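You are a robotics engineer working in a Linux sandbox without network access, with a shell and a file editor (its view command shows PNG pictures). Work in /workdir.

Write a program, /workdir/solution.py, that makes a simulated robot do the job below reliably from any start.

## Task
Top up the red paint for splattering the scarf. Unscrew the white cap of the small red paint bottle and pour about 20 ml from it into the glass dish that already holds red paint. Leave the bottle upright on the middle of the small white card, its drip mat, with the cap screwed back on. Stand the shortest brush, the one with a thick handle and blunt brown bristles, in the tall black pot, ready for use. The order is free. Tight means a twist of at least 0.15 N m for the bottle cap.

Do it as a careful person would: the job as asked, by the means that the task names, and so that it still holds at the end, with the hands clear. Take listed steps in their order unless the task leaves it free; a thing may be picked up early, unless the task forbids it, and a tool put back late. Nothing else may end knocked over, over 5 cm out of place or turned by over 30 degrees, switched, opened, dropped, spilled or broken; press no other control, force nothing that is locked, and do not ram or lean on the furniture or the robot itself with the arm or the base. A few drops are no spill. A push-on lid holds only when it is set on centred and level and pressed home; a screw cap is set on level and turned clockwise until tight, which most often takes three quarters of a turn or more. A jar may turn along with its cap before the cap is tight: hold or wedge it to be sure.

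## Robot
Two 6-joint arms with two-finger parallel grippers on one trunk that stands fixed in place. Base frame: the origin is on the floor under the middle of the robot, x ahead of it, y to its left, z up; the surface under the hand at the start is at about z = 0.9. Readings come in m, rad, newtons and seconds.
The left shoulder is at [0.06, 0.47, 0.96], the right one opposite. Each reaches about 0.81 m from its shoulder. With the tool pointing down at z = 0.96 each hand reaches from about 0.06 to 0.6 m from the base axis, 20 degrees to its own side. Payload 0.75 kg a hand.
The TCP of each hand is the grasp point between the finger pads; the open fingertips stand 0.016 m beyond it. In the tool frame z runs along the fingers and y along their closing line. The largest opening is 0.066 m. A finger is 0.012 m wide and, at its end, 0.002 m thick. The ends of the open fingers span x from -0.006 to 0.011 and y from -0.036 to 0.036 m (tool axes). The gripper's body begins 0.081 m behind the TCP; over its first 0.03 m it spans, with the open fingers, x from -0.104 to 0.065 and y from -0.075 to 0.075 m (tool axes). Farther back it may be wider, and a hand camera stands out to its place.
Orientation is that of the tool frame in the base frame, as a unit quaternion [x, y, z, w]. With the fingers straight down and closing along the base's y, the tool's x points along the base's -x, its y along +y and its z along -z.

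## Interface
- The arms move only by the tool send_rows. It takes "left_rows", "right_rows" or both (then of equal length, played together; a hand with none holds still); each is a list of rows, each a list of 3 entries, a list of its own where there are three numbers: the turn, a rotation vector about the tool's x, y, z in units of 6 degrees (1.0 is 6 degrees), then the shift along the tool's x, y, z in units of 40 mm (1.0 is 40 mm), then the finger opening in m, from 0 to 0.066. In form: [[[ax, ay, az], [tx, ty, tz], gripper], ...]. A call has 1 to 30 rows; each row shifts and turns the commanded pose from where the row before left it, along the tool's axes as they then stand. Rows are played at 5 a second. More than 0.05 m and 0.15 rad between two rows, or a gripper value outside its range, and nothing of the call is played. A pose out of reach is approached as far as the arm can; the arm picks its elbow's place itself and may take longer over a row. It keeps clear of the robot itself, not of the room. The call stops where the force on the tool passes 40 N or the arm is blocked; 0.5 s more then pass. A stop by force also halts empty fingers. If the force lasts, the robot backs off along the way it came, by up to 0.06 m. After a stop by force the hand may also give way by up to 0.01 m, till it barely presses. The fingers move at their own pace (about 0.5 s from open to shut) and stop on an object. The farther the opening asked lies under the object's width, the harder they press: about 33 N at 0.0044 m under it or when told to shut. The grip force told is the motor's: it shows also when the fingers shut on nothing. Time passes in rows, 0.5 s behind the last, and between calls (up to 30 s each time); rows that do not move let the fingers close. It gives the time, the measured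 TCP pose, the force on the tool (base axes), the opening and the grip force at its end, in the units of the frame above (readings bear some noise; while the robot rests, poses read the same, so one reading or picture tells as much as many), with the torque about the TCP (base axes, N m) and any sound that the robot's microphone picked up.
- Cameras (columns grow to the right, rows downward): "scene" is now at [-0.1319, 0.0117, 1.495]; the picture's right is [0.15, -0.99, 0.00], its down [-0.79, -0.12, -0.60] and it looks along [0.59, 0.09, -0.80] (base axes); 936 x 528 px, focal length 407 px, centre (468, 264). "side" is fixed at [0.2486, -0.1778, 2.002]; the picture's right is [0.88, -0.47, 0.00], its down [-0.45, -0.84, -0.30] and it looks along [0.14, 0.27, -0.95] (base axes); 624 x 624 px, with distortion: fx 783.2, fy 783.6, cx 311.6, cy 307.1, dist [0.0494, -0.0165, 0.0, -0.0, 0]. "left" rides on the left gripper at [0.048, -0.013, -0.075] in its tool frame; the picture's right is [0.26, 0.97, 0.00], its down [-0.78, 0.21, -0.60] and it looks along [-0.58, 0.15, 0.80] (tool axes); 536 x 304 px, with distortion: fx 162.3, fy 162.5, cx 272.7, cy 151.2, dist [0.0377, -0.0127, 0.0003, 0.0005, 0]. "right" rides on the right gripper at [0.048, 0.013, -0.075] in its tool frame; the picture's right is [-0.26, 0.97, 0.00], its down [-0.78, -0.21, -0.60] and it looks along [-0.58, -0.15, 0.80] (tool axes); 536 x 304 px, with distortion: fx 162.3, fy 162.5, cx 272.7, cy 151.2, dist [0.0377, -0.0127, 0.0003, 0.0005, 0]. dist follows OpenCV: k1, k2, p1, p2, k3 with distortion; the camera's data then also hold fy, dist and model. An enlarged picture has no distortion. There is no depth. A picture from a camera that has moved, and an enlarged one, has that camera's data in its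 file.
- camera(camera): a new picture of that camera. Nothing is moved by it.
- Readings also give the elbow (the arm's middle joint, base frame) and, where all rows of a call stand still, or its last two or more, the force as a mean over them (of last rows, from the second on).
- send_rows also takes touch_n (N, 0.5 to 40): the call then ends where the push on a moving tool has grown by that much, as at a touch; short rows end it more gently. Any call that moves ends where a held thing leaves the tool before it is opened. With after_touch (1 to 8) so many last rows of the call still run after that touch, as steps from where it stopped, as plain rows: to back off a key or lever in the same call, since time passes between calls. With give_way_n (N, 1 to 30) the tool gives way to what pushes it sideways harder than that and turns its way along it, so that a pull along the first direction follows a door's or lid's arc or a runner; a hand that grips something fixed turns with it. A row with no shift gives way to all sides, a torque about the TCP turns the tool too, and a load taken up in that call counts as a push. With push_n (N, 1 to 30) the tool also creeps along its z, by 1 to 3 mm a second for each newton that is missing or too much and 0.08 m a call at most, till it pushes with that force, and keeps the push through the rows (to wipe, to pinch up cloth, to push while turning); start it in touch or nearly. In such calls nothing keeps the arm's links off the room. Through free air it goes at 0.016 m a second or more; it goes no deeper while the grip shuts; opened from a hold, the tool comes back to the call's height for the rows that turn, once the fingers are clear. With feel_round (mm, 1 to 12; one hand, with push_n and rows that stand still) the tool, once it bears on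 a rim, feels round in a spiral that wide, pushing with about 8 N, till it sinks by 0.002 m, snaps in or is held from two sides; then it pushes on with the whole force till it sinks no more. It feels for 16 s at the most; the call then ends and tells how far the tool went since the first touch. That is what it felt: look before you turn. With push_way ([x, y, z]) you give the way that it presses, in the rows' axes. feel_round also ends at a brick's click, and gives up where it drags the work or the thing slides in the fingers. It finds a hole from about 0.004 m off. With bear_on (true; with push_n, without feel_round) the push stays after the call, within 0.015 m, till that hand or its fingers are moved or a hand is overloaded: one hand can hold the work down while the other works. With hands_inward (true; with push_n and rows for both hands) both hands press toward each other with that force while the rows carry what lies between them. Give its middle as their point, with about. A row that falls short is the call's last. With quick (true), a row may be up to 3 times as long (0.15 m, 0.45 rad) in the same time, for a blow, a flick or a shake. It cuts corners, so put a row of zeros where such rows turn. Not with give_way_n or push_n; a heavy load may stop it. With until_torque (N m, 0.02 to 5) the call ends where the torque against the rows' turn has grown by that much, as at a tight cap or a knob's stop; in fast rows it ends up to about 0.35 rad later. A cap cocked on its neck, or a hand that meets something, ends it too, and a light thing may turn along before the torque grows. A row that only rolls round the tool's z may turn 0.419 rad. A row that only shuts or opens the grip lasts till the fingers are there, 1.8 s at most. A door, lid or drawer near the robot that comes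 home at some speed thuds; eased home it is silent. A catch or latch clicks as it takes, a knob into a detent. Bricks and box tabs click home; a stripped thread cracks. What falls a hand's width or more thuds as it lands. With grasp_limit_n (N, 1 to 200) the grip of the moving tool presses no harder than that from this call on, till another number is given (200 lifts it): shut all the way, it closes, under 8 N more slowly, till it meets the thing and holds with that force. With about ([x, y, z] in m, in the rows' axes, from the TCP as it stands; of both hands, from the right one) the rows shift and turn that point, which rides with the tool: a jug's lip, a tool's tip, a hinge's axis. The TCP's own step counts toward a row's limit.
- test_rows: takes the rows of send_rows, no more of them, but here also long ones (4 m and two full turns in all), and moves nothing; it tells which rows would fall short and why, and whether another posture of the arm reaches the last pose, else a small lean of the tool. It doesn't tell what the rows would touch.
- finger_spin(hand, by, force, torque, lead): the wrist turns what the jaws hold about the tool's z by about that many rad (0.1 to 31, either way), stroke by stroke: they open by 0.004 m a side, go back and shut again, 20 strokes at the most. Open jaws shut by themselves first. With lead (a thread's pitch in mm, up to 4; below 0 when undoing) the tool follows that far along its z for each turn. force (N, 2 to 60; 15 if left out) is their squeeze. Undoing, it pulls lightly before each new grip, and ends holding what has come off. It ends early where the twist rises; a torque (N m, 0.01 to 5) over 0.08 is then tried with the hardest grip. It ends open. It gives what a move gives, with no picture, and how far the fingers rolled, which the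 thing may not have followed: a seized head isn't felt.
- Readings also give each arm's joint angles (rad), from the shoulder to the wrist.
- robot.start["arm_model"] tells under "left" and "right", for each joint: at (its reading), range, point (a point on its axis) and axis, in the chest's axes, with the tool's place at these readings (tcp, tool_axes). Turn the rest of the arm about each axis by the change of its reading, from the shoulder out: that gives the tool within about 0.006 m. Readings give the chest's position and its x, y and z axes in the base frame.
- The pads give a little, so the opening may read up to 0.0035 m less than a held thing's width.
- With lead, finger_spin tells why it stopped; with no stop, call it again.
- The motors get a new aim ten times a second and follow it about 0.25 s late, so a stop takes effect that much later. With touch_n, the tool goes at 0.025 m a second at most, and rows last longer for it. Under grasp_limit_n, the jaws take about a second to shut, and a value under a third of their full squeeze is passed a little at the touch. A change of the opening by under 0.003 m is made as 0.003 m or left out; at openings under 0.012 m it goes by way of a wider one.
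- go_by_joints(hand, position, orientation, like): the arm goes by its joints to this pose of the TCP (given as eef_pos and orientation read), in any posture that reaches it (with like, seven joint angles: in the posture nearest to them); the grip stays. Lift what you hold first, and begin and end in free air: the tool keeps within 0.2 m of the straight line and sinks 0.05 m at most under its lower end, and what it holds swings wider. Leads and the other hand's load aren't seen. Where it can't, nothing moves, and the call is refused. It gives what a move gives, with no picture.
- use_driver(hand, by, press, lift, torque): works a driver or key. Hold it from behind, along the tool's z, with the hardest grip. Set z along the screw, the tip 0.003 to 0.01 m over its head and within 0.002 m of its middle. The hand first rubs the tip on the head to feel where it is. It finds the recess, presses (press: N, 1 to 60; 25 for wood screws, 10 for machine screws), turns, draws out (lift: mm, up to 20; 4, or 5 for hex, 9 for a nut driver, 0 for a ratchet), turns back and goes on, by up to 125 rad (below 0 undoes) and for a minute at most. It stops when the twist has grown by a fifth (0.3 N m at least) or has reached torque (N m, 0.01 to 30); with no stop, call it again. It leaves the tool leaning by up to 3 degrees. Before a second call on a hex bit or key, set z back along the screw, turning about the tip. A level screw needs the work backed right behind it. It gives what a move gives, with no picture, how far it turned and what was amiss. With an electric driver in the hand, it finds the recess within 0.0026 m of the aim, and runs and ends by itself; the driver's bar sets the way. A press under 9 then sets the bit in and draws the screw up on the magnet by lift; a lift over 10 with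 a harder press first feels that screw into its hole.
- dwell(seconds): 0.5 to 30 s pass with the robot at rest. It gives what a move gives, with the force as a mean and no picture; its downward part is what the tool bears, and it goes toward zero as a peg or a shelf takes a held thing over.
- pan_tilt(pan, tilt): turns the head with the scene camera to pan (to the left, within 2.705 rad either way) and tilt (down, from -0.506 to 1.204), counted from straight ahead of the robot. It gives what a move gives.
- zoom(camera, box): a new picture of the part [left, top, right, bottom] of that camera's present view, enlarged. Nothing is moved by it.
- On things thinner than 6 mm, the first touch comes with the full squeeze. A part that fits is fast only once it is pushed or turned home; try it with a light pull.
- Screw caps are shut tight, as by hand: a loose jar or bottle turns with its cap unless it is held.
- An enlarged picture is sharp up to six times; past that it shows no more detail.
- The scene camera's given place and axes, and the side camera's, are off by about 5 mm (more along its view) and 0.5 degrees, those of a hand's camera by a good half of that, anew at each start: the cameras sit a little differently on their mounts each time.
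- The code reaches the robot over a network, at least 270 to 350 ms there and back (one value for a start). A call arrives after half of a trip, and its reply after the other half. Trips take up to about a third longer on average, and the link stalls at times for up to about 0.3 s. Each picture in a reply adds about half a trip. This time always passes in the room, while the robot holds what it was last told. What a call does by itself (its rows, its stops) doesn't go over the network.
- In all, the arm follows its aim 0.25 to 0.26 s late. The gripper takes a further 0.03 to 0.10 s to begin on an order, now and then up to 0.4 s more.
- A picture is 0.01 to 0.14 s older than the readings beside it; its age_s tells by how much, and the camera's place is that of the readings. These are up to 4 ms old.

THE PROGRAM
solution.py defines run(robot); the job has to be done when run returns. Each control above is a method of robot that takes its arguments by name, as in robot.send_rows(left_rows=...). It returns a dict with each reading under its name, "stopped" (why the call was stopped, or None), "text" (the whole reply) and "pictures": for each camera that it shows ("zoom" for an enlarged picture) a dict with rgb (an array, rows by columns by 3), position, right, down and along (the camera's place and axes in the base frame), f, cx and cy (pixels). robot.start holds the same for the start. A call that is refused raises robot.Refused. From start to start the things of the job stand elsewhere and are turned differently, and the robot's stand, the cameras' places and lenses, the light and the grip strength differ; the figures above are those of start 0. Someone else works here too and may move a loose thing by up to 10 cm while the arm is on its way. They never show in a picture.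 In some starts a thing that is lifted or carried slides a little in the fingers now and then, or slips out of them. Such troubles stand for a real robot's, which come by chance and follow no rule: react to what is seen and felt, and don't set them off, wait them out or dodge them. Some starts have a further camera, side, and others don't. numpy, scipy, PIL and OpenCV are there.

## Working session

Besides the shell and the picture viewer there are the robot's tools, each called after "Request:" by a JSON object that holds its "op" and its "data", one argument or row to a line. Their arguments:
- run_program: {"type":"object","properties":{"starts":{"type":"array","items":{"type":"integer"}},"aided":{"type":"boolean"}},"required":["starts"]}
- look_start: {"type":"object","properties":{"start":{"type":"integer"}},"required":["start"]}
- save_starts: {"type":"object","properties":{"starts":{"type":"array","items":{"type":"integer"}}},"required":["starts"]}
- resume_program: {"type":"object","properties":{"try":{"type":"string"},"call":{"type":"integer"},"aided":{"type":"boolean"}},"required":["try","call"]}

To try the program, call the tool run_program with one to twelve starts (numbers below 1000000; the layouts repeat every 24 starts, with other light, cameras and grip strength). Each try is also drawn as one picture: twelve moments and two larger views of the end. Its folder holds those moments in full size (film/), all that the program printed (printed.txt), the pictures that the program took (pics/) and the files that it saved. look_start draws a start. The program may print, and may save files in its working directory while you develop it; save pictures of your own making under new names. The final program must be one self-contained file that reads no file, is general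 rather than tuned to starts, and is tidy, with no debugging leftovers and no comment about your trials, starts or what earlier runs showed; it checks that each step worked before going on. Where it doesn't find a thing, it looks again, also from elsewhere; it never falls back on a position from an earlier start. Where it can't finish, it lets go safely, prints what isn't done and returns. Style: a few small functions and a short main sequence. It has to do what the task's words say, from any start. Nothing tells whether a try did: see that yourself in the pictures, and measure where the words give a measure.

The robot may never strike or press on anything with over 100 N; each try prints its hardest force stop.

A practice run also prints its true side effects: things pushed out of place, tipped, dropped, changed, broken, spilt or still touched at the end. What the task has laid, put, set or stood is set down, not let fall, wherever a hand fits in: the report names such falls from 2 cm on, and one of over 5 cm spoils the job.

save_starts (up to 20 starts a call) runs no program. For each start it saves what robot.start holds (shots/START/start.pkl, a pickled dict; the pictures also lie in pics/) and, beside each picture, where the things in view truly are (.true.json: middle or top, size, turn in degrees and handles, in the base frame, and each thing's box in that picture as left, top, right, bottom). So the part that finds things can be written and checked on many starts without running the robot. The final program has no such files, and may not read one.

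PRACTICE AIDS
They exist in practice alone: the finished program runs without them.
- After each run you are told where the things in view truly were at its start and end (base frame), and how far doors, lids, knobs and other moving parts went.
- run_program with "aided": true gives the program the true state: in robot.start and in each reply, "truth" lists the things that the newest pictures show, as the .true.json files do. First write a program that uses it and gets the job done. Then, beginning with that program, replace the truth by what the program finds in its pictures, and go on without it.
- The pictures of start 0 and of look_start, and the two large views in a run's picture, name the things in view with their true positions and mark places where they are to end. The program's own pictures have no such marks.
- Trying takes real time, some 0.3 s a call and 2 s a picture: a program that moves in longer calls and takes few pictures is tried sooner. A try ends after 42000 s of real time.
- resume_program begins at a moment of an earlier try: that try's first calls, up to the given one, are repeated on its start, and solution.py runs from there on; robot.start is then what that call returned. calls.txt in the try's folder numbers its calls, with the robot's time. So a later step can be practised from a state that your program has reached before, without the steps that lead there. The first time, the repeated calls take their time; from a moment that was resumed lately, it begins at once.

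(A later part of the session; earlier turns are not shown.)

```bash
cd /workdir; cat src/f_moves.py src/g_brush.py src/h_bottle.py
```

```text
# ---------------------------------------------------------------- choosing poses, picking and placing

AMPLE, LIFT = 0.03, 0.035
NO_WAY = (0, None, None)
# How wide the fingers open for a grip, and the least and the most that they read when shut on it.
JAWS = {"brush": (0.032, 0.007, 0.016), "bottle": (0.054, 0.023, 0.034), "cap": (0.054, 0.025, 0.0305), "body": (OPEN, 0.024, 0.034)}


def ease(q):
    """How far a posture is from stretch, a straight wrist and the joints' ends, on the scale of a clearance."""
    ends = min((q - JOINT_LOW).min(), (JOINT_HIGH - q).min())
    return AMPLE * min((q[2] - 0.55) / 0.5, (abs(q[4]) - 0.12) / 0.35, (ends - 0.03) / 0.3)


def merit(values):
    """A worst-case score, with the mean as a tie-breaker."""
    values = np.minimum(values, AMPLE)
    return values.min() + 0.2 * values.mean() * (values.min() > 0)


def best_way(cell, arm, ways, without=(), start=None, **shape):
    """Of several ways (lists of poses) the roomiest one: its score, itself and the joint angles at its start."""
    clearance, best = cell.room(arm, without, **shape), NO_WAY
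    for way in ways:
        for q in [start] if start is not None else [q for q in arm.postures(way[0]) if abs(q[3]) < 1.9]:
            path = arm.follow([T for a, b in zip(way, way[1:]) for T in between(a, b, 0.03, 0.2)], q)
            if path is None:
                continue
            eases = [ease(p) for p in [q] + path]
            if merit(eases + [AMPLE] * len(eases)) > best[0]:
                score = merit(eases + [clearance(p) for p in [q] + path]) * (1 - 0.03 * abs(q[3]) - 0.01 * abs(q[5]))
                best = max(best, (score, way, q), key=first_item)
    return best


def require(plan, what):
    if plan[0] <= 0:
        raise Trouble(f"there is no room to {what}")
    return plan[1:]


def look_at(cell, arm, name):
    """Make sure with a hand's camera that a thing is about where it is thought to be, and note its exact place.

    A camera that looks along the table tells the place only sideways, and the head's has to confirm it.
    """
    shape, known, level = cell.looks(name), cell.places[name], arm.pose[2, 2] > -0.3
    fits = [fit_on_table(cell.snapshot(arm), shape, known, 30, (1e-6 if level else 0.008, 0.008))]
    if level:
        fits.append(fit_on_table(close_up(cell, name, known), shape, known))
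    log("look", name, [((inv(known) @ place)[:2, 3] / MM, held) for place, held in fits])  #D
    if fits[-1][1] < (0.45 if level else 0.3) or max(apart(place, known) for place, _ in fits) > 0.012:
        raise Trouble(f"the {name} is not where it was")
    cell.places[name] = fits[0][0]


def close_on(cell, arm, name, grip, jaws):
    """Steer by the hand's camera to the grip, a pose in the thing's frame, and shut the fingers; if need be less deep."""
    look_at(cell, arm, name)
    for back in (0, 3 * MM):
        arm.line(behind(cell.places[name] @ grip, back), 0.005, MM)
        in_hand = inv(arm.pose) @ cell.places[name]
        arm.shut()
        log("grasp", name, arm.hand, arm.opening, cell.robot.last[arm.hand + "_grip_force"])  #D
        if JAWS[jaws][1] < arm.opening < JAWS[jaws][2]:
            arm.in_hand = shift(y=-(in_hand @ grip)[1, 3]) @ in_hand
            return
        arm.open()
    raise Trouble(f"the {arm.hand} hand missed the {name}")


def grasp(cell, arm, name, way, q, jaws):
    """Go to the start of the way and grasp the thing at its second pose."""
    grip = inv(cell.places[name]) @ way[1]
    arm.open(JAWS[jaws][0])
    cell.travel(arm, q)
    look_at(cell, arm, name)
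    arm.line(behind(cell.places[name] @ grip, 0.035), tolerance=2 * MM)
    close_on(cell, arm, name, grip, jaws)


def follow_slide(cell, arm):
    """See anew where the held thing sits in the hand. It can only have slid along the finger pads."""
    views = [cell.snapshot(arm), cell.zoom(arm.pose[:3, 3], 0.09)]
    arm.check_hold()
    dump(arm, views)  #D
    spread, best = [0.008, 0.0005, 0.008, 0.005, 0.15, 0.005], (0, None)
    for swing, outwards in ((0, 0), (0.25, 0), (-0.25, 0), (0, 0.01), (0, -0.01), (0.5, 0), (-0.5, 0)):
        guess = shift(z=outwards) @ turn(1, swing) @ arm.in_hand
        (pose,), (held,) = fit_poses(views, [(OUTLINES[arm.holds], arm.pose @ guess, spread, inv(guess))], 30)
        best = max(best, (held - 0.1 * abs(swing), inv(arm.pose) @ pose), key=first_item)
        if best[0] > 0.7:
            break
    log("held", arm.holds, best[1] is not None and twist(best[1] @ inv(arm.in_hand)) / MM, best[0], truth_in_hand(arm))  #D
    if best[0] < 0.4:
        raise Trouble(f"the {arm.holds} in the {arm.hand} hand cannot be made out")
    arm.in_hand = best[1]


def pick_up(cell, arm, name, way, q):
    """Grasp a thing on the way and lift it to the way's end."""
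    grasp(cell, arm, name, way, q, name)
    arm.holds = cell.looks(name)
    arm.line(way[-1] @ inv(way[1]) @ arm.pose, tolerance=0.01)
    follow_slide(cell, arm)


def let_go(arm):
    arm.open()
    arm.line(behind(arm.pose, 0.07), 0.007, 0.01)


def kind(shape):
    return shape.split()[-1]


def over_table(T, opening):
    """The tool's pose set a little lower, as far as the fingers stay off the table."""
    return above(T, max(-2 * MM, TABLE - lowest(carry(T, hand_balls(opening)))))


def plan_put(cell, arm, shape, grip, place):
    """The best way to set down a thing held by this grip. One that stands is turned as suits the arm."""
    opening = JAWS[kind(shape)][0]
    ends = [over_table(place @ turn(2, yaw) @ grip, opening) for yaw in ([0] if shape in LYING else np.arange(0, 360, 15) * DEG)]
    ways = [[above(T, LIFT), T, behind(T, 0.07)] for T in ends]
    return best_way(cell, arm, ways, [kind(shape), "table"], opening=opening, loaded=False)


def put_down(cell, arm, place, look=True):
    """Carry the held thing to a place on the table and set it down."""
    shape = arm.holds
    way, q = require(plan_put(cell, arm, shape, inv(arm.in_hand), place), f"put the {shape} down")
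    place = upright(way[1] @ arm.in_hand, place)
    cell.travel(arm, q, [kind(shape)])
    if look:
        follow_slide(cell, arm)
    goal = over_table(arm.tool_for(place), arm.opening)
    arm.line(above(goal, 0.022), tolerance=3 * MM)
    arm.sink(goal)
    cell.shapes[kind(shape)], cell.places[kind(shape)] = shape, place
    let_go(arm)


# ---------------------------------------------------------------- things that lie

def lying_grips(shape, alongs, slants):
    """The tool in a lying thing's frame, slanted towards its -x, the fingertips just clear of the table."""
    grips, fingers = [], hand_balls(JAWS[kind(shape)][0])[:2 * len(FINGER)]
    for along, slant, lean, roll in product(alongs, np.array(slants) * DEG, [0] if shape == "brush" else [0, -0.35, 0.35], (0, np.pi)):
        T = shift(along, 0, LYING[shape]) @ turn(0, lean) @ tool_pose([0, 0, 0], np.pi, slant, roll) @ shift(-0.004)
        grips.append(T @ shift(z=(MM - lowest(carry(T, fingers))) / T[2, 2]))
    return [T for T in grips if lowest(carry(T, GRIPPER_BODY)) > 8 * MM]


def plan_take(cell, arm, name, grip, place):
    """The way to take a lying thing. One that juts out over the table's edge is lifted inwards."""
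    T, jut = place @ grip, 0.01 - cell.inset(apply(place, SHAPES[cell.looks(name)][:, :3])).min()
    way = [behind(T, 0.07), T, shift(np.clip(2 * jut, 0, 0.07), 0, LIFT) @ T]
    return best_way(cell, arm, [way], [name, "table"], opening=JAWS[name][0])


def best_take(cell, name, uses, place):
    """Of the uses, each (score, arm, grip), the best one for a thing that lies at the place."""
    best = NO_WAY
    for score, arm, grip in sorted(uses, key=first_item, reverse=True):
        if score > best[0]:
            best = max(best, (min(score, plan_take(cell, arm, name, grip, place)[0]), arm, grip), key=first_item)
    return best


def plan_relay(cell, name, uses):
    """The best (score, arm, grip, place) by which to lay a thing handier on the table first."""
    shape, best = cell.looks(name), NO_WAY
    takes = [(plan_take(cell, arm, name, grip, cell.places[name])[0], arm, grip)
             for arm in cell.arms for grip in lying_grips(shape, (0.037, -0.01, -0.035), (70, 90, 110, 125, 140))]
    others = np.vstack([cell.obstacles([name])[1:], [*cell.places["card"][:2, 3], 0.065, TABLE + 0.02]])
    for inset, y, yaw in product((0.04, 0.08), np.arange(-0.3, 0.16, 0.05), np.arange(0, 360, 30) * DEG):
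        place = cell.near_edge(inset + LYING[shape] + 0.045 * abs(np.cos(yaw)), y) @ turn(2, yaw)
        free = 2 * gaps(carry(place, SHAPES[shape]), others).min()
        onward = min(free, best_take(cell, name, [use for use in uses if use[0] > best[0]], place)[0]) if free > best[0] else 0
        if onward > best[0]:
            score, arm, grip = best_take(cell, name, takes, place)
            score = min(score, onward) * (1 - 2 * (0.08 - inset)) - 0.01 * apart(place, cell.places[name])
            best = max(best, (score, arm, grip, place), key=first_item)
    return best


def take_lying(cell, name, grips, plan_use):
    """Pick a lying thing up by the grip that best suits its use, and give the arm. One that lies awkwardly is first laid handier."""
    def pick(arm, grip):
        pick_up(cell, arm, name, *require(plan_take(cell, arm, name, grip, cell.places[name]), f"take the {name}"))
        return arm
    uses = [(plan_use(arm, grip)[0], arm, grip) for arm in cell.arms for grip in grips]
    direct = best_take(cell, name, uses, cell.places[name])
    relay = plan_relay(cell, name, uses) if direct[0] < 0.02 else NO_WAY
    log("lying plans", name, direct[0], relay[0])  #D
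    if relay[0] > max(1.2 * direct[0], 0):
        put_down(cell, pick(*relay[1:3]), relay[3])
        survey_all(cell)
        direct = best_take(cell, name, uses, cell.places[name])
    return pick(*require(direct, f"take the {name}"))
# ---------------------------------------------------------------- the brush

FERRULE, HANDLE_END, BRUSH_OPENING = 0.045, -0.0735, JAWS["brush"][0]
POT_FLOOR, POT_WALL = 0.007, np.c_[circle(38, 0, 48)[:, :2], np.tile([0.0025, 0.125], (48, 1))]


def stands_in_pot(grip):
    """For each lean the lowest pose in the pot's frame at which the hand can let go, and how far the brush then sinks."""
    found = []
    for lean in np.arange(-10, 25, 8) * DEG:
        fits = []
        for offset in np.arange(-24, 25, 4) * MM:
            for drop in np.arange(2, 30, 2) * MM:
                height = POT_FLOOR + drop + (FERRULE - HANDLE_END) * np.cos(lean)
                pose = shift(offset, 0, height) @ turn(1, lean - np.pi / 2) @ shift(-FERRULE, 0, -0.007)
                if gaps(carry(pose, SHAPES["brush"]), POT_WALL).min() < 6 * MM:
                    break
                room = gaps(carry(pose @ grip, hand_balls(BRUSH_OPENING)), POT_WALL).min()
                if room > 4 * MM:
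                    fits.append((drop - 0.1 * room - HANDLE_END * (np.cos(lean) - np.cos(27 * DEG)), pose))
                    break
        found += sorted(fits, key=first_item)[:1]
    return found


def plan_stand(cell, arm, grip):
    """The best way to lower the brush into the pot when it is held by this grip."""
    pot, plans = cell.places["pot"][:3, 3], [NO_WAY]
    for sink, pose in stands_in_pot(grip):
        ends = [shift(*pot) @ turn(2, bearing(arm.hand, pot) + off) @ pose @ grip for off in np.arange(-60, 61, 15) * DEG]
        ways = [[above(T, 0.14), T] for T in ends]
        score, way, q = best_way(cell, arm, ways, ["pot", "brush"], opening=BRUSH_OPENING, loaded=False)
        plans.append((score * np.interp(sink, [0.012, 0.022, 0.04], [1, 0.5, 0.1]), way, q))
    return max(plans, key=first_item)


def lower_into_pot(cell, arm):
    """Carry the brush over the pot, see that both are as planned, and stand it inside on its handle."""
    for _ in range(3):
        way, q = require(plan_stand(cell, arm, inv(arm.in_hand)), "stand the brush in the pot")
        cell.travel(arm, q, ["brush"])
        in_pot = inv(cell.places["pot"]) @ way[1] @ arm.in_hand
        follow_slide(cell, arm)
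        survey(cell, "pot")
        goal = arm.tool_for(cell.places["pot"] @ in_pot)
        if np.linalg.norm((goal - way[1])[:3, 3]) < 0.008 and angle_between(goal[:3, 2], way[1][:3, 2]) < 5 * DEG:
            arm.line(above(goal, 0.14), tolerance=3 * MM)
            arm.line(above(goal, 0.03), tolerance=2 * MM)
            arm.line(goal, 0.004, 1.5 * MM)
            arm.open()
            arm.line(above(behind(arm.pose, 0.04), 0.04), 0.006, 0.01)
            return
    raise Trouble("the brush could not be brought over the pot")


def brush_in_pot(cell):
    """Whether something bright stands in the pot's dark mouth."""
    cell.park()
    survey(cell, "pot")
    view = close_up(cell, "pot", cell.places["pot"])
    mouth = apply(cell.places["pot"], np.vstack([circle(radius, 125, 90) for radius in range(2, 33)]))
    light = sample(view.lab, view.project(mouth))[:, 0]
    log("in pot", np.percentile(light, [10, 50, 90, 96, 98, 99]))  #D
    return np.percentile(light, 99.3) > np.median(light) + 30


def stand_brush(cell):
    """Stand the brush in the pot, bristles up."""
    if not brush_in_pot(cell):
        survey_all(cell)
        grips = lying_grips("brush", [FERRULE], (55, 66, 78, 90))
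        lower_into_pot(cell, take_lying(cell, "brush", grips, lambda arm, grip: plan_stand(cell, arm, grip)))
        if not brush_in_pot(cell):
            raise Trouble("the brush is not in the pot")
    del cell.places["brush"]
# ---------------------------------------------------------------- carrying and holding the bottle

CAP_GRIP, SHOULDER_GRIP, BODY_GRIP, POUR_LIFT = 0.095, 0.056, 0.04, 0.066
# About so far the held bottle has slid down when its base no longer shows in the hand's camera.
OUT_OF_VIEW = 0.024


def plan_reach(cell, arm, place, pitch, roll):
    """The best way to reach a bottle standing at the place, by its cap if that is on, and to lift it."""
    point = place[:3, 3] + UP * (CAP_GRIP - 2 * MM if cell.looks("bottle") == "bottle" else SHOULDER_GRIP)
    grips = [tool_pose(point, bearing(arm.hand, point) + off, pitch, roll) for off in np.arange(-60, 61, 15) * DEG]
    ways = [[behind(T, 0.07), T, above(T, LIFT)] for T in grips]
    return best_way(cell, arm, ways, ["bottle"], opening=JAWS["bottle"][0])


def take_standing(cell, target):
    """Pick the standing bottle up so that it can be stood at the target, and give the arm."""
    plans = []
    for arm, pitch, roll in product([arm for arm in cell.arms if not arm.holds], np.array([80, 65, 50, 35]) * DEG, (0, np.pi)):
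        take, put = (plan_reach(cell, arm, place, pitch, roll) for place in (cell.places["bottle"], target))
        plans.append((min(take[0], put[0]) * (1 + 0.1 * pitch), arm, *take[1:]))
    arm, way, q = require(max(plans, key=first_item), "carry the bottle")
    pick_up(cell, arm, "bottle", way, q)
    return arm


def take_fallen(cell, target):
    """Pick the fallen bottle up by its cap so that it can be stood at the target, and give the arm."""
    grips = lying_grips("fallen bottle", [0.044], (35, 45, 55))
    arm = take_lying(cell, "bottle", grips, lambda arm, grip: plan_put(cell, arm, "bottle", inv(FALLEN_AXIS) @ grip, target))
    arm.holds, arm.in_hand = "bottle", arm.in_hand @ FALLEN_AXIS
    return arm


def carry_bottle(cell, target):
    """Stand the bottle at the target, and see that it stands."""
    take = take_fallen if cell.looks("bottle") in LYING else take_standing
    put_down(cell, take(cell, target), target)
    survey_all(cell)
    if cell.looks("bottle") in LYING:
        raise Trouble("the bottle has fallen over")


def plan_hold(cell, place):
    """The best way for the left hand to the body of a bottle at the place, if the right one can turn its cap there."""
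    grips = [tool_pose(place[:3, 3] + UP * BODY_GRIP, heading, 0.03) for heading in np.arange(-20, 11, 10) * DEG]
    score, way, q = best_way(cell, cell.left, [[behind(T, 0.06), T] for T in grips], ["bottle"], opening=OPEN)
    top = tool_pose(place[:3, 3] + UP * CAP_GRIP, 0, np.pi / 2)
    spin = best_way(cell, cell.right, [[above(top, 0.08), top]], ["bottle"], opening=OPEN)[0]
    swept = gaps(np.array([[*top[:3, 3] + UP * 0.1, 0.125]]), cell.obstacles(["bottle"])[1:]).min()
    return min(score, spin, swept, 2 * (cell.inset(place[:3, 3]) - 0.02)) + 0.3 * min(score, spin), way, q


def work_spot(cell):
    """A free spot near the table's edge, where both hands can get at the bottle."""
    spots = [cell.near_edge(0.04, y) for y in np.arange(-0.2, 0.06, 0.02)]
    others = cell.obstacles(["bottle"])[1:]
    return max(spots, key=lambda spot: min(plan_hold(cell, spot)[0], gaps(carry(spot, BOTTLE_BALLS), others).min()))


def hold_bottle(cell):
    """Bring the bottle to the work spot and take its body in the left hand."""
    arm = cell.left
    survey_all(cell)
    spot = work_spot(cell)
    if cell.looks("bottle") in LYING or plan_hold(cell, cell.places["bottle"])[0] < 0.6 * plan_hold(cell, spot)[0]:
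        carry_bottle(cell, spot)
    cell.spot = cell.places["bottle"]
    grasp(cell, arm, "bottle", *require(plan_hold(cell, cell.spot), "hold the bottle"), "body")
    arm.holds, arm.stand, arm.taken = "bottle", arm.pose, arm.in_hand


def base_slide(arm, view):
    """How far the held bottle lies up its axis from where it is thought to be, by where its red begins. None if that is out of view."""
    heights = np.arange(-40, 24, 0.5)
    red = redness(view, apply(arm.thing, grid(0, 0, heights))[:, None] + circle(5, 0, 6) @ arm.thing[:3, :3].T).mean(1)
    steps = [red[i:i + 10].mean() - red[i - 16:i].mean() for i in range(16, len(red) - 10)]
    log("slide", heights[16 + np.argmax(steps)], max(steps))  #D
    return heights[16 + np.argmax(steps)] * MM if max(steps) > 0.55 else None


def follow_base(cell):
    """See how far the held bottle has slid along its axis. Tells whether it is still well held."""
    arm = cell.left
    slide = base_slide(arm, cell.snapshot(arm))
    arm.check_hold()
    if arm.opening > NECK_OPENING:
        arm.in_hand = arm.in_hand @ shift(z=(arm.in_hand - arm.taken)[0, 3] - OUT_OF_VIEW if slide is None else slide)
    down, _, outwards = (arm.in_hand - arm.taken)[:3, 3]
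    log("base", down / MM, outwards / MM, arm.opening, truth_in_hand(arm))  #D
    return abs(down) < 0.011 and outwards > -0.005


def lifted(arm):
    return arm.thing[2, 3] > TABLE + 0.015


def stand_held_bottle(cell):
    """Stand the bottle that the left hand holds where it was taken, without letting go."""
    def standing(height):
        return shift(*(arm.stand @ (arm.taken - arm.in_hand))[:3, 3]) @ above(arm.stand, height)
    arm = cell.left
    if lifted(arm):
        arm.line(above(arm.stand, POUR_LIFT), 0.015, 0.01)
        follow_base(cell)
        arm.line(standing(0.018), tolerance=3 * MM)
    if arm.thing[2, 3] > TABLE + 0.004:
        arm.sink(standing(-0.006))
    arm.check_hold()


def regrip_bottle(cell):
    """Stand the bottle down, see where it stands, and take it afresh as at first."""
    arm = cell.left
    stand_held_bottle(cell)
    stand, guess = arm.stand, shift(*(arm.thing - arm.stand @ arm.taken)[:2, 3]) @ cell.spot
    arm.open()
    place, held = fit_on_table(cell.zoom(guess[:3, 3] + UP * 0.07, 0.06), cell.looks("bottle"), guess)
    log("regrip", (place - guess)[:2, 3] / MM, (place - cell.spot)[:2, 3] / MM, held, truth("paint bottle"))  #D
    if held < 0.45 or apart(place, guess) > 0.015:
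        raise Trouble("the bottle does not stand where it was put")
    arm.line(shift(*(place - cell.spot)[:2, 3]) @ stand, 0.004, 1.5 * MM)
    arm.shut()
    log("regripped", arm.opening)  #D
    arm.check_hold()
    arm.holds, arm.stand, arm.in_hand, cell.places["bottle"] = "bottle", stand, arm.taken, place


def place_bottle(cell):
    """Stand the bottle on the middle of the card and see that it is there."""
    def placed_well():
        log("on card", apart(cell.places["bottle"], cell.places["card"]) / MM)  #D
        return cell.looks("bottle") not in LYING and apart(cell.places["bottle"], cell.places["card"]) < 0.006
    survey_all(cell)
    if not placed_well():
        carry_bottle(cell, cell.places["card"])
    if not placed_well():
        raise Trouble("the bottle is not on the middle of the card")
```

```bash
cd /workdir; cat src/i_cap.py src/j_pour.py src/k_main.py
```

```text
# ---------------------------------------------------------------- the cap

SEAT, CAP_MIDDLE = shift(z=0.0769), shift(z=0.008)
THREAD_PITCH, STROKE_END, LONG_STROKE_END, TIGHT = 0.0033, 2.65, 2.9, 0.22


def straight_down(arm, point, roll):
    """The joint angles at which the tool points down at the point, with the last joint at this angle, or None."""
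    found = [q for spin in (0, np.pi) for q in arm.postures(tool_pose(point, spin, np.pi / 2)) if abs(q[3]) < 1.5]
    return np.r_[found[0][:5], roll] if found else None


def over_bottle(cell, height, roll):
    q = straight_down(cell.right, cell.places["bottle"][:3, 3] + UP * (CAP_GRIP + height), roll)
    if q is None:
        raise Trouble("the right hand cannot get over the bottle")
    return q


def regrip_cap(cell, angle):
    """Let go of the cap, roll back to the angle and take hold again, centring on it by sight."""
    arm = cell.right
    arm.open(0.044)
    arm.roll(angle, rate=0.25)
    cell.places["bottle"] = shift(*arm.pose[:2, 3], TABLE)
    close_on(cell, arm, "bottle", shift(z=CAP_GRIP) @ shift(*-arm.pose[:3, 3]) @ arm.pose, "cap")
    arm.in_hand = arm.in_hand @ SEAT


def unscrew(arm):
    while arm.q[5] > 0.15 - LONG_STROKE_END:
        before = arm.q[5]
        if arm.roll(-LONG_STROKE_END, THREAD_PITCH) or arm.q[5] > before - 0.05:
            raise Trouble("the cap does not turn")


def cap_gap(cell):
    """See by all three cameras where the bottle and the cap are in the hands. Gives the cap's height over its seat."""
    left, right = cell.arms
    views = [cell.snapshot(left), cell.snapshot(right), cell.zoom(left.pose[:3, 3] + UP * 0.06, 0.05)][::-1]
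    left.check_hold()
    right.check_hold()
    spread, pivots = [0.004, 0.004, 0.004, 0.03, 0.03, 1e-6], (SEAT @ CAP_MIDDLE, CAP_MIDDLE)
    poses, held = fit_poses(views, [(OUTLINES["open bottle"], left.thing, spread, pivots[0]),
                                    (OUTLINES["cap"], right.thing, spread, pivots[1])], 16)
    log("pair", held, (poses[1] @ pivots[1] - poses[0] @ pivots[0])[:3, 3] / MM, poses[0][:3, 2], poses[1][:3, 2], poses[0][2, 3])  #D
    if min(held) < 0.38:
        raise Trouble("the cap and the bottle's neck cannot be made out")
    left.in_hand = inv(left.pose) @ upright(poses[0], poses[0] @ pivots[0]) @ inv(pivots[0])
    right.in_hand = inv(right.pose) @ poses[1]
    return (right.thing - left.thing @ SEAT)[2, 3]


def lift_cap(cell):
    """Try the cap with a short pull and, if the bottle stays behind, lift it off. Tells whether it came."""
    left, right = cell.arms
    start, level = right.pose, left.pose[2, 3]
    right.line(above(start, 0.01), 0.003, 0.004)
    log("pull", (left.pose[2, 3] - level) / MM, (right.pose - start)[2, 3] / MM)  #D
    if (right.pose - start)[2, 3] - (left.pose[2, 3] - level) < 0.005:
        right.line(start, 0.003, 2 * MM)
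        return False
    right.line(above(start, 0.032), 0.005, 2 * MM)
    right.holds, cell.shapes["bottle"] = "cap", "open bottle"
    if cap_gap(cell) < 0.02:
        raise Trouble("the cap is not clear of the neck")
    return True


def take_cap_off(cell):
    """Grasp the cap of the held bottle and turn it till it comes off."""
    arm = cell.right
    cell.places["bottle"] = shift(*cell.left.thing[:2, 3], TABLE)
    q = over_bottle(cell, 0.07, LONG_STROKE_END)
    grasp(cell, arm, "bottle", [arm.pose_at(q), above(arm.pose_at(q), -0.07)], q, "cap")
    arm.in_hand = arm.in_hand @ SEAT
    for _ in range(3):
        unscrew(arm)
        if lift_cap(cell):
            return
        regrip_cap(cell, LONG_STROKE_END)
    raise Trouble("the cap does not come off")


def raise_cap(cell):
    """Lift the held cap straight up till it is well above the bottle's neck."""
    cell.right.line(above(cell.right.pose, TABLE + 0.127 - cell.right.thing[2, 3]), 0.006, 0.01)


def plan_cap_spot(cell):
    """The way down to a free part of the table, out of the bottle's way, and the joint angles at its top."""
    arm, plans = cell.right, [NO_WAY]
    for x, y in product((0.06, 0.1), (0.2, 0.25, 0.3, 0.35, 0.4)):
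        q = straight_down(arm, cell.near_edge(x, cell.spot[1, 3] - y)[:3, 3] + UP * 0.13, -STROKE_END)
        if q is not None:
            score, way, _ = best_way(cell, arm, [[arm.pose_at(q), above(arm.pose_at(q), -0.1)]], ["table"], q)
            plans.append((score * (1 + 0.2 * y), way, q))
    return require(max(plans, key=first_item), "take the cap aside")


def hold_cap_aside(cell):
    """If the held cap is near the bottle, take it away and hold it low over the table."""
    if cell.right.holds == "cap" and apart(cell.right.pose, cell.spot) < 0.12:
        way, q = plan_cap_spot(cell)
        raise_cap(cell)
        cell.travel(cell.right, q, ["bottle"])
        cell.right.line(way[1])


def put_cap_down(cell):
    hold_cap_aside(cell)
    put_down(cell, cell.right, shift(*plan_cap_spot(cell)[0][1][:2, 3], TABLE))


def pick_cap_up(cell):
    """Find the cap on the table and take it from straight above."""
    cell.park(cell.right)
    survey(cell, "cap")
    grips = [tool_pose(cell.places["cap"][:3, 3] + UP * 0.018, spin, np.pi / 2) for spin in np.arange(0, 360, 30) * DEG]
    ways = [[behind(T, 0.07), T, above(T, LIFT)] for T in grips]
    way, q = require(best_way(cell, cell.right, ways, ["cap", "table"], opening=JAWS["cap"][0]), "take the cap")
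    pick_up(cell, cell.right, "cap", way, q)
    del cell.places["cap"]


def hold_cap_square(cell):
    """Have the cap in the right hand, square and deep enough between the fingers, if need be by way of the table."""
    arm = cell.right
    if arm.holds:
        follow_slide(cell, arm)
        if angle_between(arm.in_hand[:3, 2], -UP) > 5 * DEG or abs(arm.in_hand[0, 3]) > 0.006 or arm.in_hand[2, 3] > 0.024:
            put_cap_down(cell)
    if not arm.holds:
        pick_cap_up(cell)


def open_bottle(cell):
    """Leave the bottle open in the left hand."""
    if not cell.left.holds:
        hold_bottle(cell)
    elif not cell.right.holds and not lifted(cell.left):
        neck = apply(shift(*cell.left.thing[:3, 3]), grid(-9, [-3, 0, 3], [82, 86]))
        cell.shapes["bottle"] = "open bottle" if redness(cell.overview(), neck).mean() > 0.5 else "bottle"
        regrip_bottle(cell)
    if cell.looks("bottle") == "bottle":
        take_cap_off(cell)


def lower_cap(cell):
    """Lower the cap level onto the neck, centring it by sight and, where it catches, by feel. Tells whether it got to the thread."""
    left, right = cell.arms
    cell.travel(right, over_bottle(cell, 0.05, -STROKE_END), ["bottle"])
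    for gap in (0.042, 0.034):
        right.line(right.tool_for(above(upright(right.thing, left.thing @ SEAT), gap)), 0.005, 1.5 * MM)
        cap_gap(cell)
    for gap, press in np.array([(25, 12), (11, 8), (2, 13)]) * MM:
        right.sink(shift(*(above(left.thing @ SEAT, gap) - right.thing)[:3, 3]) @ right.pose, 0.0013, press)
        if cap_gap(cell) > gap + 0.005:
            right.send(np.zeros((10, 6)), push_n=6, feel_round=3)
            if cap_gap(cell) > 0.007:
                return False
    return True


def set_cap_on(cell):
    for _ in range(6):
        hold_cap_square(cell)
        raise_cap(cell)
        if lower_cap(cell):
            cell.right.holds, cell.shapes["bottle"] = None, "bottle"
            return
        raise_cap(cell)
    raise Trouble("the cap does not go onto the neck")


def tighten(cell):
    """Turn the cap clockwise till it resists, and a little further. Gives the angle that it took."""
    arm, turned = cell.right, 0
    for _ in range(8):
        if arm.q[5] > STROKE_END - 0.2:
            regrip_cap(cell, 0.2 - STROKE_END)
        before = arm.q[5]
        stopped = arm.roll(STROKE_END, THREAD_PITCH, until_torque=TIGHT)
        turned += arm.q[5] - before
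        if stopped:
            arm.roll(arm.q[5] + 0.2, rate=0.03)
        log("tighten", turned, arm.torque, bool(stopped))  #D
        if stopped and arm.torque > TIGHT:
            return turned
    raise Trouble("the cap does not get tight")


def close_bottle(cell):
    """Screw the cap back on. One that binds early is cocked, and one that stays high is not home."""
    open_bottle(cell)
    hold_cap_aside(cell)
    regrip_bottle(cell)
    set_cap_on(cell)
    if tighten(cell) < 3.8 or cap_gap(cell) > 0.012:
        raise Trouble("the cap went on crooked")
    let_go(cell.right)
# ---------------------------------------------------------------- pouring

LIP = shift(0.01, 0, 0.094)
DISH_RADIUS, WANTED = 0.0313, 20.0
ML_PER_M, ML_PER_DEGREE = np.pi * DISH_RADIUS**2 * 1e6, 2.5


def pour_pose(dish, heading, lean, tilt):
    """The bottle with its lip over the dish, its x axis along the heading, then tilted towards heading + lean."""
    height = np.interp(tilt / DEG, [0, 45, 60, 70, 80, 100], [160, 108, 84, 71, 63, 60]) * MM
    return shift(*dish[:3, 3]) @ turn(2, heading + lean) @ shift(-0.006, 0, height) @ turn(1, tilt) @ inv(LIP) @ turn(2, -lean)


def far_wall(view, dish, heights):
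    """Points on the far side of the dish's inner wall, by height and direction."""
    away = np.arctan2(*(dish - view.pose)[1::-1, 3]) + np.linspace(-50, 50, 41) * DEG
    ring = DISH_RADIUS * np.stack([np.cos(away), np.sin(away), 0 * away], 1)
    return dish[:3, 3] + ring + heights[:, None, None] * UP


def paint_level(cell):
    """The height of the paint in the dish: the lowest edge that runs all along the far wall."""
    view = cell.zoom(cell.places["dish"][:3, 3] + UP * 0.02, 0.04)
    dish, held = fit_on_table(view, "dish", cell.places["dish"], 20)
    heights = np.arange(8, 33, 0.1) * MM
    wall = sample(view.lab, view.project(far_wall(view, dish, heights)))
    edge = np.minimum(np.linalg.norm(wall[10:] - wall[:-10], axis=2), 15).mean(1)
    peaks = [i for i in range(8, len(edge) - 8) if edge[i] > 4.5 and edge[i] == edge[i - 8:i + 9].max()]
    log("level", held, [(heights[i + 5] / MM, edge[i]) for i in peaks])  #D
    if held < 0.55 or not peaks or apart(dish, cell.places["dish"]) > 0.004:
        raise Trouble("the paint in the dish cannot be seen where it was")
    near = slice(peaks[0] - 8, peaks[0] + 9)
    return np.average(heights[5:][near], weights=np.maximum(edge[near] - 0.6 * edge[peaks[0]], 0))


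def hides_dish(cell, q):
    """Whether the left arm at these joint angles is between the head and the dish."""
    view = copy(cell.camera)
    view.blockers = carry(inv(view.pose), cell.left.balls(q)) + [0, 0, 0, 0.015]
    return view.hidden(apply(inv(view.pose) @ cell.places["dish"], circle(34, 30, 16))).any()


def plan_pour(cell):
    """The tool's pose for a tilt of the bottle over the dish, and an upright pose beside it that leaves the dish in view.

    Rolling the wrist is preferred, as the bottle can swivel between the pads only across such a tilt.
    """
    arm, dish = cell.left, cell.places["dish"]
    facing = turn(2, -np.arctan2(*arm.in_hand[2, 1::-1]))
    plans = []
    for heading, lean in product(np.arange(-60, 31, 15) * DEG, np.array([-70, -55, -30, 0, 30, 55, 70]) * DEG):
        def tilted(tilt, heading=heading, lean=lean):
            return arm.tool_for(pour_pose(dish, heading, lean, tilt) @ facing)
        way = [arm.pose] + [tilted(tilt * DEG) for tilt in (0, 25, 45, 60, 80, 105)]
        plans.append((best_way(cell, arm, [way], ["bottle"], arm.q)[0] * (1 - 0.1 * abs(heading) - 0.6 * np.cos(lean)), tilted))
    for score, tilted in sorted(plans, key=first_item, reverse=True)[:16]:
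        sides = [shift(x, y) @ tilted(0) for y in (-0.1, 0.1, -0.14, 0.14, 0.18) for x in (-0.04, 0)]
        sides = [T for T in sides if not any(hides_dish(cell, q) for q in arm.postures(T))]
        aside, way, _ = best_way(cell, arm, [[arm.pose, T, tilted(0)] for T in sides], ["bottle"], arm.q)
        log("pour plan", score, aside, np.array(tilted.__defaults__) / DEG)  #D
        if min(score, aside) > 0.003:
            return tilted, way[1]
    raise Trouble("there is no room to pour")


def ready_to_pour(cell):
    """Whether the left hand's camera shows paint under the bottle, and the bottle where it was in the fingers.

    Both were seen to be right a moment ago, so what looks amiss twice running is put down to the light.
    """
    arm = cell.left
    view = cell.snapshot(arm)
    arm.check_hold()
    view.blockers = np.vstack([view.blockers, carry(inv(view.pose) @ arm.thing, BOTTLE_BALLS + [0, 0, 0, 3 * MM])])
    paint = apply(cell.places["dish"], np.vstack([circle(radius, z) for radius in (12, 24) for z in (4, 8)]))
    paint = paint[view.inside(view.project(paint)) & ~view.hidden(apply(inv(view.pose), paint))]
    slide, before = base_slide(arm, view), cell.amiss
    cell.amiss = len(paint) > 8 and redness(view, paint).mean() < 0.3, slide is None or abs(slide) > 0.005
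    log("ready", len(paint), len(paint) and redness(view, paint).mean(), slide, cell.amiss)  #D
    return not any(cell.amiss) or cell.amiss == before


def pour_portion(cell, tilted, aside, tilt):
    """Tilt the bottle this far over the dish for a moment, let it drip off upright, and bring it back beside the dish."""
    arm = cell.left
    try:
        arm.trace(between(arm.pose, tilted(0), 0.015, 0.06) + [tilted(a) for a in np.linspace(5, 45, 9) * DEG])
        if ready_to_pour(cell):
            cell.tilt = tilt
            angles = np.r_[np.linspace(45 * DEG, tilt - 11 * DEG, 10)[1:], tilt - np.array([8, 5, 3, 1.5, 0.5, 0]) * DEG]
            arm.trace([tilted(a) for a in angles])
            arm.wait(1.5)
            log("tilt", cell.tilt / DEG, twist(inv(tilted(cell.tilt)) @ arm.pose) / MM, truth("paint bottle"))  #D
    finally:
        angles = np.linspace(angle_between(arm.thing[:3, 2], UP), 0, 16)[1:]
        arm.trace([tilted(a) for a in angles])
        arm.wait(4)
        arm.trace(between(arm.pose, aside, 0.015, 0.06))


def pour_portions(cell):
    """Pour at growing tilts, reading the dish's level in between. Tells whether enough is in, not if the bottle has slid."""
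    arm = cell.left
    arm.line(above(arm.stand, POUR_LIFT), 0.015, 0.01)
    if not follow_base(cell):
        return False
    survey(cell, "dish")
    tilted, aside = plan_pour(cell)
    arm.line(aside, 0.015, 0.01)
    missing, cell.amiss = np.inf, None
    while True:
        level = paint_level(cell)
        cell.first_level = cell.first_level or level
        before, missing = missing, WANTED - (level - cell.first_level) * ML_PER_M
        log("poured", WANTED - missing)  #D
        if missing < 2:
            return True
        if cell.tilt > 115 * DEG:
            raise Trouble("the bottle gives no more paint")
        if not follow_base(cell):
            return False
        further = np.clip((missing - 0.5) / ML_PER_DEGREE, 1.5 if before - missing < 0.5 else 0, 6) * DEG
        pour_portion(cell, tilted, aside, cell.tilt + further)


def pour(cell):
    """Pour the wanted amount into the dish, taking the bottle afresh whenever it has slid in the fingers."""
    open_bottle(cell)
    hold_cap_aside(cell)
    for _ in range(10):
        if pour_portions(cell):
            return
        regrip_bottle(cell)
        cell.tilt -= 3 * DEG
    raise Trouble("the bottle keeps sliding in the fingers")
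# ---------------------------------------------------------------- the job

def withdraw(cell, arm):
    """Open an empty hand, draw it back from what it is near and park it."""
    if not arm.grip or cell.room(arm)(arm.q) < 0.01:
        with suppress(Trouble):
            let_go(arm)
    cell.park(arm)


def recover(cell):
    """After a mishap, put a carried brush or bottle back and get empty hands out of the way."""
    for arm in cell.arms[::-1]:
        with suppress(Trouble):
            arm.wait()
            arm.check_hold()
        with suppress(Trouble, cell.robot.Refused):
            if arm.holds and arm.holds != "cap" and arm.stand is None:
                put_down(cell, arm, cell.places[kind(arm.holds)], look=False)
            if not arm.holds:
                withdraw(cell, arm)


def free_hands(cell):
    """Set down the cap, if it is still held, and the bottle, and take the hands away."""
    if cell.right.holds == "cap":
        put_cap_down(cell)
    withdraw(cell, cell.right)
    if cell.left.stand is not None:
        stand_held_bottle(cell)
    withdraw(cell, cell.left)


def attempt(cell, step, tries=5):
    """Do a step, recovering from mishaps in between. Tells whether it worked."""
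    if skip(step):  #D
        return True  #D
    for _ in range(tries):
        try:
            save(cell, step)  #D
            step(cell)
            return True
        except (Trouble, cell.robot.Refused) as trouble:
            print(f"{step.__name__}: {trouble}")
            recover(cell)
    return False


def run(robot):
    robot = Tap(robot)  #D
    cell = Cell(robot)
    cell = resumed(cell)  #D
    ready = attempt(cell, prepare)
    brush = ready and attempt(cell, stand_brush)
    cell.loose.remove("brush")
    opened = ready and attempt(cell, open_bottle)
    poured = opened and attempt(cell, pour)
    closed = opened and attempt(cell, close_bottle)
    clear = attempt(cell, free_hands)
    placed = ready and clear and (closed or not opened) and attempt(cell, place_bottle)
    results = {"standing the brush in the pot": brush, "pouring the paint": poured, "screwing the cap back on": closed,
               "standing the bottle on the card": placed, "taking the hands clear": clear}
    undone = [what for what, done in results.items() if not done]
    print("Not done: " + ", ".join(undone) if undone else "The job is done.")
```

```bash
cd /workdir; cat dev/build.py dev/hooks.py dev/sum.sh
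```

```text
"""build.py [final | RUN CALL]: solution.py as one file, with or without the development hooks"""
import sys,glob,re
parts=[open(f).read().strip('\n') for f in sorted(glob.glob('/workdir/src/*.py'))]
s='\n\n\n'.join(parts)+'\n'
if sys.argv[1:]==['final']: s=''.join(l for l in s.splitlines(True) if not l.rstrip().endswith('#D'))
else: s+='\n\n'+open('/workdir/dev/hooks.py').read()
if len(sys.argv)>2: s+=f'\nRESUME[0]="{glob.glob(f"/workdir/runs/{sys.argv[1]}/c{int(sys.argv[2]):04d}_*.pkl")[0]}"\n'
open('/workdir/solution.py','w').write(s)
import pickle, time as _time
np.set_printoptions(precision=2, suppress=True, linewidth=170, legacy='1.25')
NM={'card':'blank gift card','pot':'brush pot','dish':'red paint dish','bottle':'paint bottle','brush':'stencil brush'}
TAP=[None]; SKETCH=[True]
def _f(a):
    if isinstance(a,float) or isinstance(a,np.floating): return f'{a:.4g}'
    if isinstance(a,np.ndarray): return np.array2string(a,precision=3 if abs(a).max()<1.01 else 1)
    if isinstance(a,(list,tuple)): return '['+' '.join(_f(b) for b in a)+']'
    return str(a)
import builtins as _b
def _w(*a):
    if not TAP[0]: return _b.print(*a)
    with open('log.txt','a') as f: _b.print(*a,file=f)
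def log(*a): _w(f'[{TAP[0].n if TAP[0] else 0}]',*map(_f,a))
def print(*a,**k):
    if TAP[0]: _w('!!',*a)
    _b.print(*a,**k)
def truth(name):
    t=TAP[0].truth.get(name); return t and (t['centre'],t['yaw'],t['tilt'])
def sketch(sightings,x):
    if not (TAP[0] and SKETCH[0]): return
    views=[]
    for v,_,_ in sightings:
        if not any(v is w for w in views): views.append(v)
    ims=[]
    for v in views:
        px=np.vstack([expected_edges(v,o,p(x))[1] for w,o,p in sightings if w is v])
        im=v.rgb[...,::-1].copy()
        for a in px: cv2.circle(im,tuple(np.round(a*8).astype(int)),9,(0,255,0),-1,cv2.LINE_AA,3)
        c=(px.min(0)+px.max(0))/2 if len(px) else v.size/2; h=int(min(max(150,np.ptp(px,axis=0).max()*.65 if len(px) else 999),v.size[1]/2))
        c=np.clip(c,h,v.size-h).astype(int)
        ims.append(cv2.resize(im[c[1]-h:c[1]+h,c[0]-h:c[0]+h],(330,330),interpolation=cv2.INTER_AREA))
    TAP[0].k+=1; cv2.imwrite(f'fit_{TAP[0].n:04d}_{TAP[0].k:03d}.jpg',np.hstack(ims))
class Tap:
    """counts calls, keeps the newest truth"""
    def __init__(s,robot,n=0): s._r=robot; s.n=n; s.k=0; s.start=robot.start; s.Refused=robot.Refused; s.truth={}; s.last=None; s._t(robot.start); TAP[0]=s
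    def _t(s,r):
        seen=set()
        for t in r.get('truth',[]):
            if t['name'] not in seen: s.truth[t['name']]=t; seen.add(t['name'])
    def __getattr__(s,k):
        if k.startswith('_'): raise AttributeError(k)
        f=getattr(s._r,k)
        def g(**kw):
            s.n+=1; r=f(**kw); s._t(r)
            if 'time_s' in r and 'left_opening' in r: s.last=r
            if r.get('stopped'): _w(f'[{s.n}] {k} STOPPED:',str(r['stopped'])[:200])
            for key in r:
                if 'sound' in key or 'heard' in key: _w(f'[{s.n}] SOUND',key,r[key])
            return r
        return g
RESUME=[None]; FIRST=[None]; INJECT={}
def skip(step):
    if FIRST[0] and step.__name__!=FIRST[0]: return True
    FIRST[0]=None; return False
def resumed(cell):
    if not RESUME[0]: return cell
    FIRST[0]=RESUME[0].split('/')[-1][6:-4]
    cell=load(cell.robot._r,RESUME[0])
    if 'brush' not in cell.loose: cell.loose.append('brush')
    return cell
def truth_in_hand(arm):
    t=TAP[0].truth.get({**NM,'cap':'bottle cap'}.get(kind(arm.holds or 'x')))
    return t and ('true',apply(inv(arm.pose),np.array(t['centre']))/MM,t['tilt'])
def save(cell,step):
    r=cell.robot; name=f'c{r.n:04d}_{step.__name__}'
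    d={k:v for k,v in vars(cell).items() if k not in('robot','left','right','arms')}
    arms=[{k:v for k,v in vars(a).items() if k not in('robot','twin')} for a in cell.arms]
    d['camera']=cell.camera and vars(cell.camera); d['earlier']=cell.earlier and vars(cell.earlier)
    pickle.dump((d,arms,r.n,r.truth),open(name+'.pkl','wb'))
    _w('==',name,'call',r.n,'t',r.last and r.last['time_s'])
def load(robot,path):
    d,arms,n,truth=pickle.load(open(path,'rb'))
    r=None
    if robot is not None: r=Tap(robot,n); r.truth={**truth,**r.truth}
    cell=Cell.__new__(Cell); vars(cell).update(d); cell.robot=r; old='shapes' not in d
    for k in('camera','earlier'):
        v=None
        if d.get(k): v=View.__new__(View); vars(v).update(d[k])
        setattr(cell,k,v)
    cell.left,cell.right=cell.arms=Arm.__new__(Arm),Arm.__new__(Arm)
    for a,v,t in zip(cell.arms,arms,cell.arms[::-1]): vars(a).update(v); a.robot=r; a.twin=t
    if 'grip' in d:
        cell.left.taken=d['grip']; cell.right.taken=None
    if old:
        cell.shapes={'bottle':'open bottle'} if d.get('uncapped') else {}; cell.spot=cell.places.get('bottle'); cell.grip=cell.left.in_hand
        for a in cell.arms:
            a.width=a.opening; a.stand=None
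            if a.holds=='body': a.holds='bottle'; a.stand=d['hold']
    return cell

TRAIL=[]
def trail_text():
    t=' '.join(f'({a:.1f} {b:.1f} {c:.1f})' for a,b,c in TRAIL[-7:]); n=len(TRAIL); TRAIL.clear(); return f'n={n} '+t
def dump(arm,views):
    pickle.dump((arm.holds,arm.pose,arm.in_hand,[{k:v for k,v in vars(w).items() if k!='lab'} for w in views],truth_in_hand(arm)),open(f'h{TAP[0].n:04d}_{arm.holds}.dump','wb'))
AGAIN=[]
def again():
    t=' '.join(f'({n[:4]} {a:.2f} {b:.2f} {c:.2f})' for n,a,b,c in AGAIN); AGAIN.clear(); return t
#!/bin/bash
# short summary of runs
for d in /workdir/runs/$1_start*; do echo "##### $d"; grep -E "^!!|calibrated|poured|tighten.*True|on card|STOPPED|SOUND|in pot|lying plans|regripped|^== " $d/log.txt | grep -v "torque grew" | cut -c1-140 | sed 's/== c0*\([0-9]*\)_\([a-z_]*\).*/<\2@\1>/' | tr '\n' ';' | sed 's/poured/p/g'; echo; done
```

```bash
cd /workdir; grep -hE "\] (slide|base) " runs/049_start*/log.txt | awk '{ if ($2=="slide") {s=$3" "$4} else print s, "|", $3, $4, $5 }' | awk '{printf "%s; ", $0} END {print ""}' | fold -w 220; ls runs/049_start120/*.pkl; python dev/build.py 049_start120 321; tail -3 solution.py
```

```text
-2.5 0.9899 | 1.874 0.7885 0.0287; 0 0.9731 | 1.874 0.7885 0.0287; 0 0.9754 | 1.874 0.7885 0.0287; 0.5 0.9631 | 1.375 0.4862 0.0286; -0.5 0.9818 | 1.874 0.5028 0.0286; 0 0.9951 | 1.874 0.5028 0.0286; 2.5 0.9353 | -2.126 
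-1.266 0.0285; -0.5 0.92 | -1.627 -1.251 0.0285; 0.5 0.9333 | -2.126 -1.266 0.0285; 0 0.9307 | -2.126 -1.266 0.0285; 0 0.9228 | -2.126 -1.266 0.0285; 2 0.9104 | -4.125 -2.471 0.0281; -1 0.9551 | 0.3663 -1.174 0.0286; 0 0
.9523 | 0.3663 -1.174 0.0286; 0 0.9501 | 0.3663 -3.46 0.0278; 0 0.9486 | 0.3663 -3.46 0.0278; 0 0.9466 | 0.3663 -3.46 0.0278; -0.5 0.9462 | 0.8661 -3.445 0.0278; -3 0.9623 | 3.708 -2.305 0.0282; 0.5 0.9627 | 3.208 -2.322
 0.0282; -1 0.9844 | 4.208 -2.289 0.0282; 0.5 0.9757 | 3.708 -2.305 0.0282; 0 0.9729 | 3.708 -4.877 0.0273; 0 0.9778 | 3.708 -4.877 0.0273; 2 0.9613 | -1.339 -1.04 0.0289; 0 0.9548 | -1.339 -1.04 0.0289; -0.5 0.9551 | -0
.8387 -1.025 0.0289; 0 0.9578 | -0.8387 -1.882 0.0286; 0 0.956 | -0.8387 -1.882 0.0286; 1.5 0.9383 | -2.338 -2.499 0.0284; -4 0.9767 | 4.443 0.5418 0.0283; -5 0.9866 | 9.441 0.6832 0.0283; 0 0.9922 | 9.441 0.6832 0.0283;
 -6 0.9445 | 15.44 0.8527 0.0283; 0.5 0.9493 | 14.94 0.8386 0.0283; -1.5 0.9633 | 1.499 -1.1 0.0283; 0 0.9608 | 1.499 -1.1 0.0283; -0.5 0.9637 | 1.999 -1.943 0.028; -3 0.9727 | 4.998 -1.859 0.028; 1.5 0.9556 | -2.948 -2.
455 0.0276; -1.5 0.964 | -1.449 -4.406 0.0269; 0 0.9626 | -1.449 -4.406 0.0269; 2 0.9465 | -3.448 -5.329 0.0266; 0 0.9468 | -3.448 -5.329 0.0266; 10 0.5363 | 23.99 -33.2 0.0164; -4 0.2966 | 24 -33.19 0.0164; 3 0.9512 | -
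2.998 -0.09965 0.0283; -4 0.9708 | 0.9994 -0.8239 0.028; 0.5 0.9654 | 0.4997 -0.8405 0.028; 1 0.9416 | -0.2784 0.01706 0.0293; 0 0.9461 | -0.2784 0.01706 0.0293; 0 0.9475 | -0.2784 0.01706 0.0293; -0.5 0.9446 | 0.2213 0.
03235 0.0293; 0.5 0.9465 | -0.2784 -1.126 0.0289; -0.5 0.9457 | 0.2213 -1.111 0.0289; -0.5 0.9473 | 0.5375 0.4669 0.0292; 0 0.9455 | 0.5375 0.4669 0.0292; -0.5 0.9475 | 1.037 -0.09054 0.029; 0.5 0.9458 | 0.5375 -0.1046 0
.029; -0.5 0.9429 | 1.037 -0.09054 0.029; 0.5 0.9467 | 0.5375 -0.1046 0.029; -0.5 0.9458 | 1.037 -0.09054 0.029; 1 0.9515 | -1.409 -0.4266 0.0288; 0 0.9536 | -1.409 -0.4266 0.0288; 0 0.9553 | -1.409 -0.4266 0.0288; -0.5 
0.9512 | -0.9095 -0.9829 0.0286; 0.5 0.9459 | -1.409 -0.998 0.0286; 0 0.9505 | -1.409 -0.998 0.0286; -3 0.974 | 3.15 0.1702 0.0281; -0.5 0.9717 | 3.65 0.1835 0.0281; 0.5 0.9771 | 3.15 0.1702 0.0281; 0 0.967 | 3.15 0.1702
 0.0281; 0 0.9821 | 3.15 0.1702 0.0281; -0.5 0.9795 | 3.65 -0.3879 0.0279; 1 0.9696 | -2.44 -1.511 0.0288; 0 0.9716 | -2.44 -1.511 0.0288; 0 0.9727 | -2.44 -1.511 0.0288; -0.5 0.9649 | -1.94 -1.497 0.0288; 0 0.9719 | -1.
94 -2.354 0.0285; 
runs/049_start120/c0000_prepare.pkl
runs/049_start120/c0085_stand_brush.pkl
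runs/049_start120/c0199_open_bottle.pkl
runs/049_start120/c0321_pour.pkl
runs/049_start120/c0440_pour.pkl
runs/049_start120/c0560_close_bottle.pkl
runs/049_start120/c0666_free_hands.pkl
runs/049_start120/c0675_place_bottle.pkl
runs/049_start120/c0737_place_bottle.pkl
    t=' '.join(f'({n[:4]} {a:.2f} {b:.2f} {c:.2f})' for n,a,b,c in AGAIN); AGAIN.clear(); return t

RESUME[0]="/workdir/runs/049_start120/c0321_pour.pkl"
```

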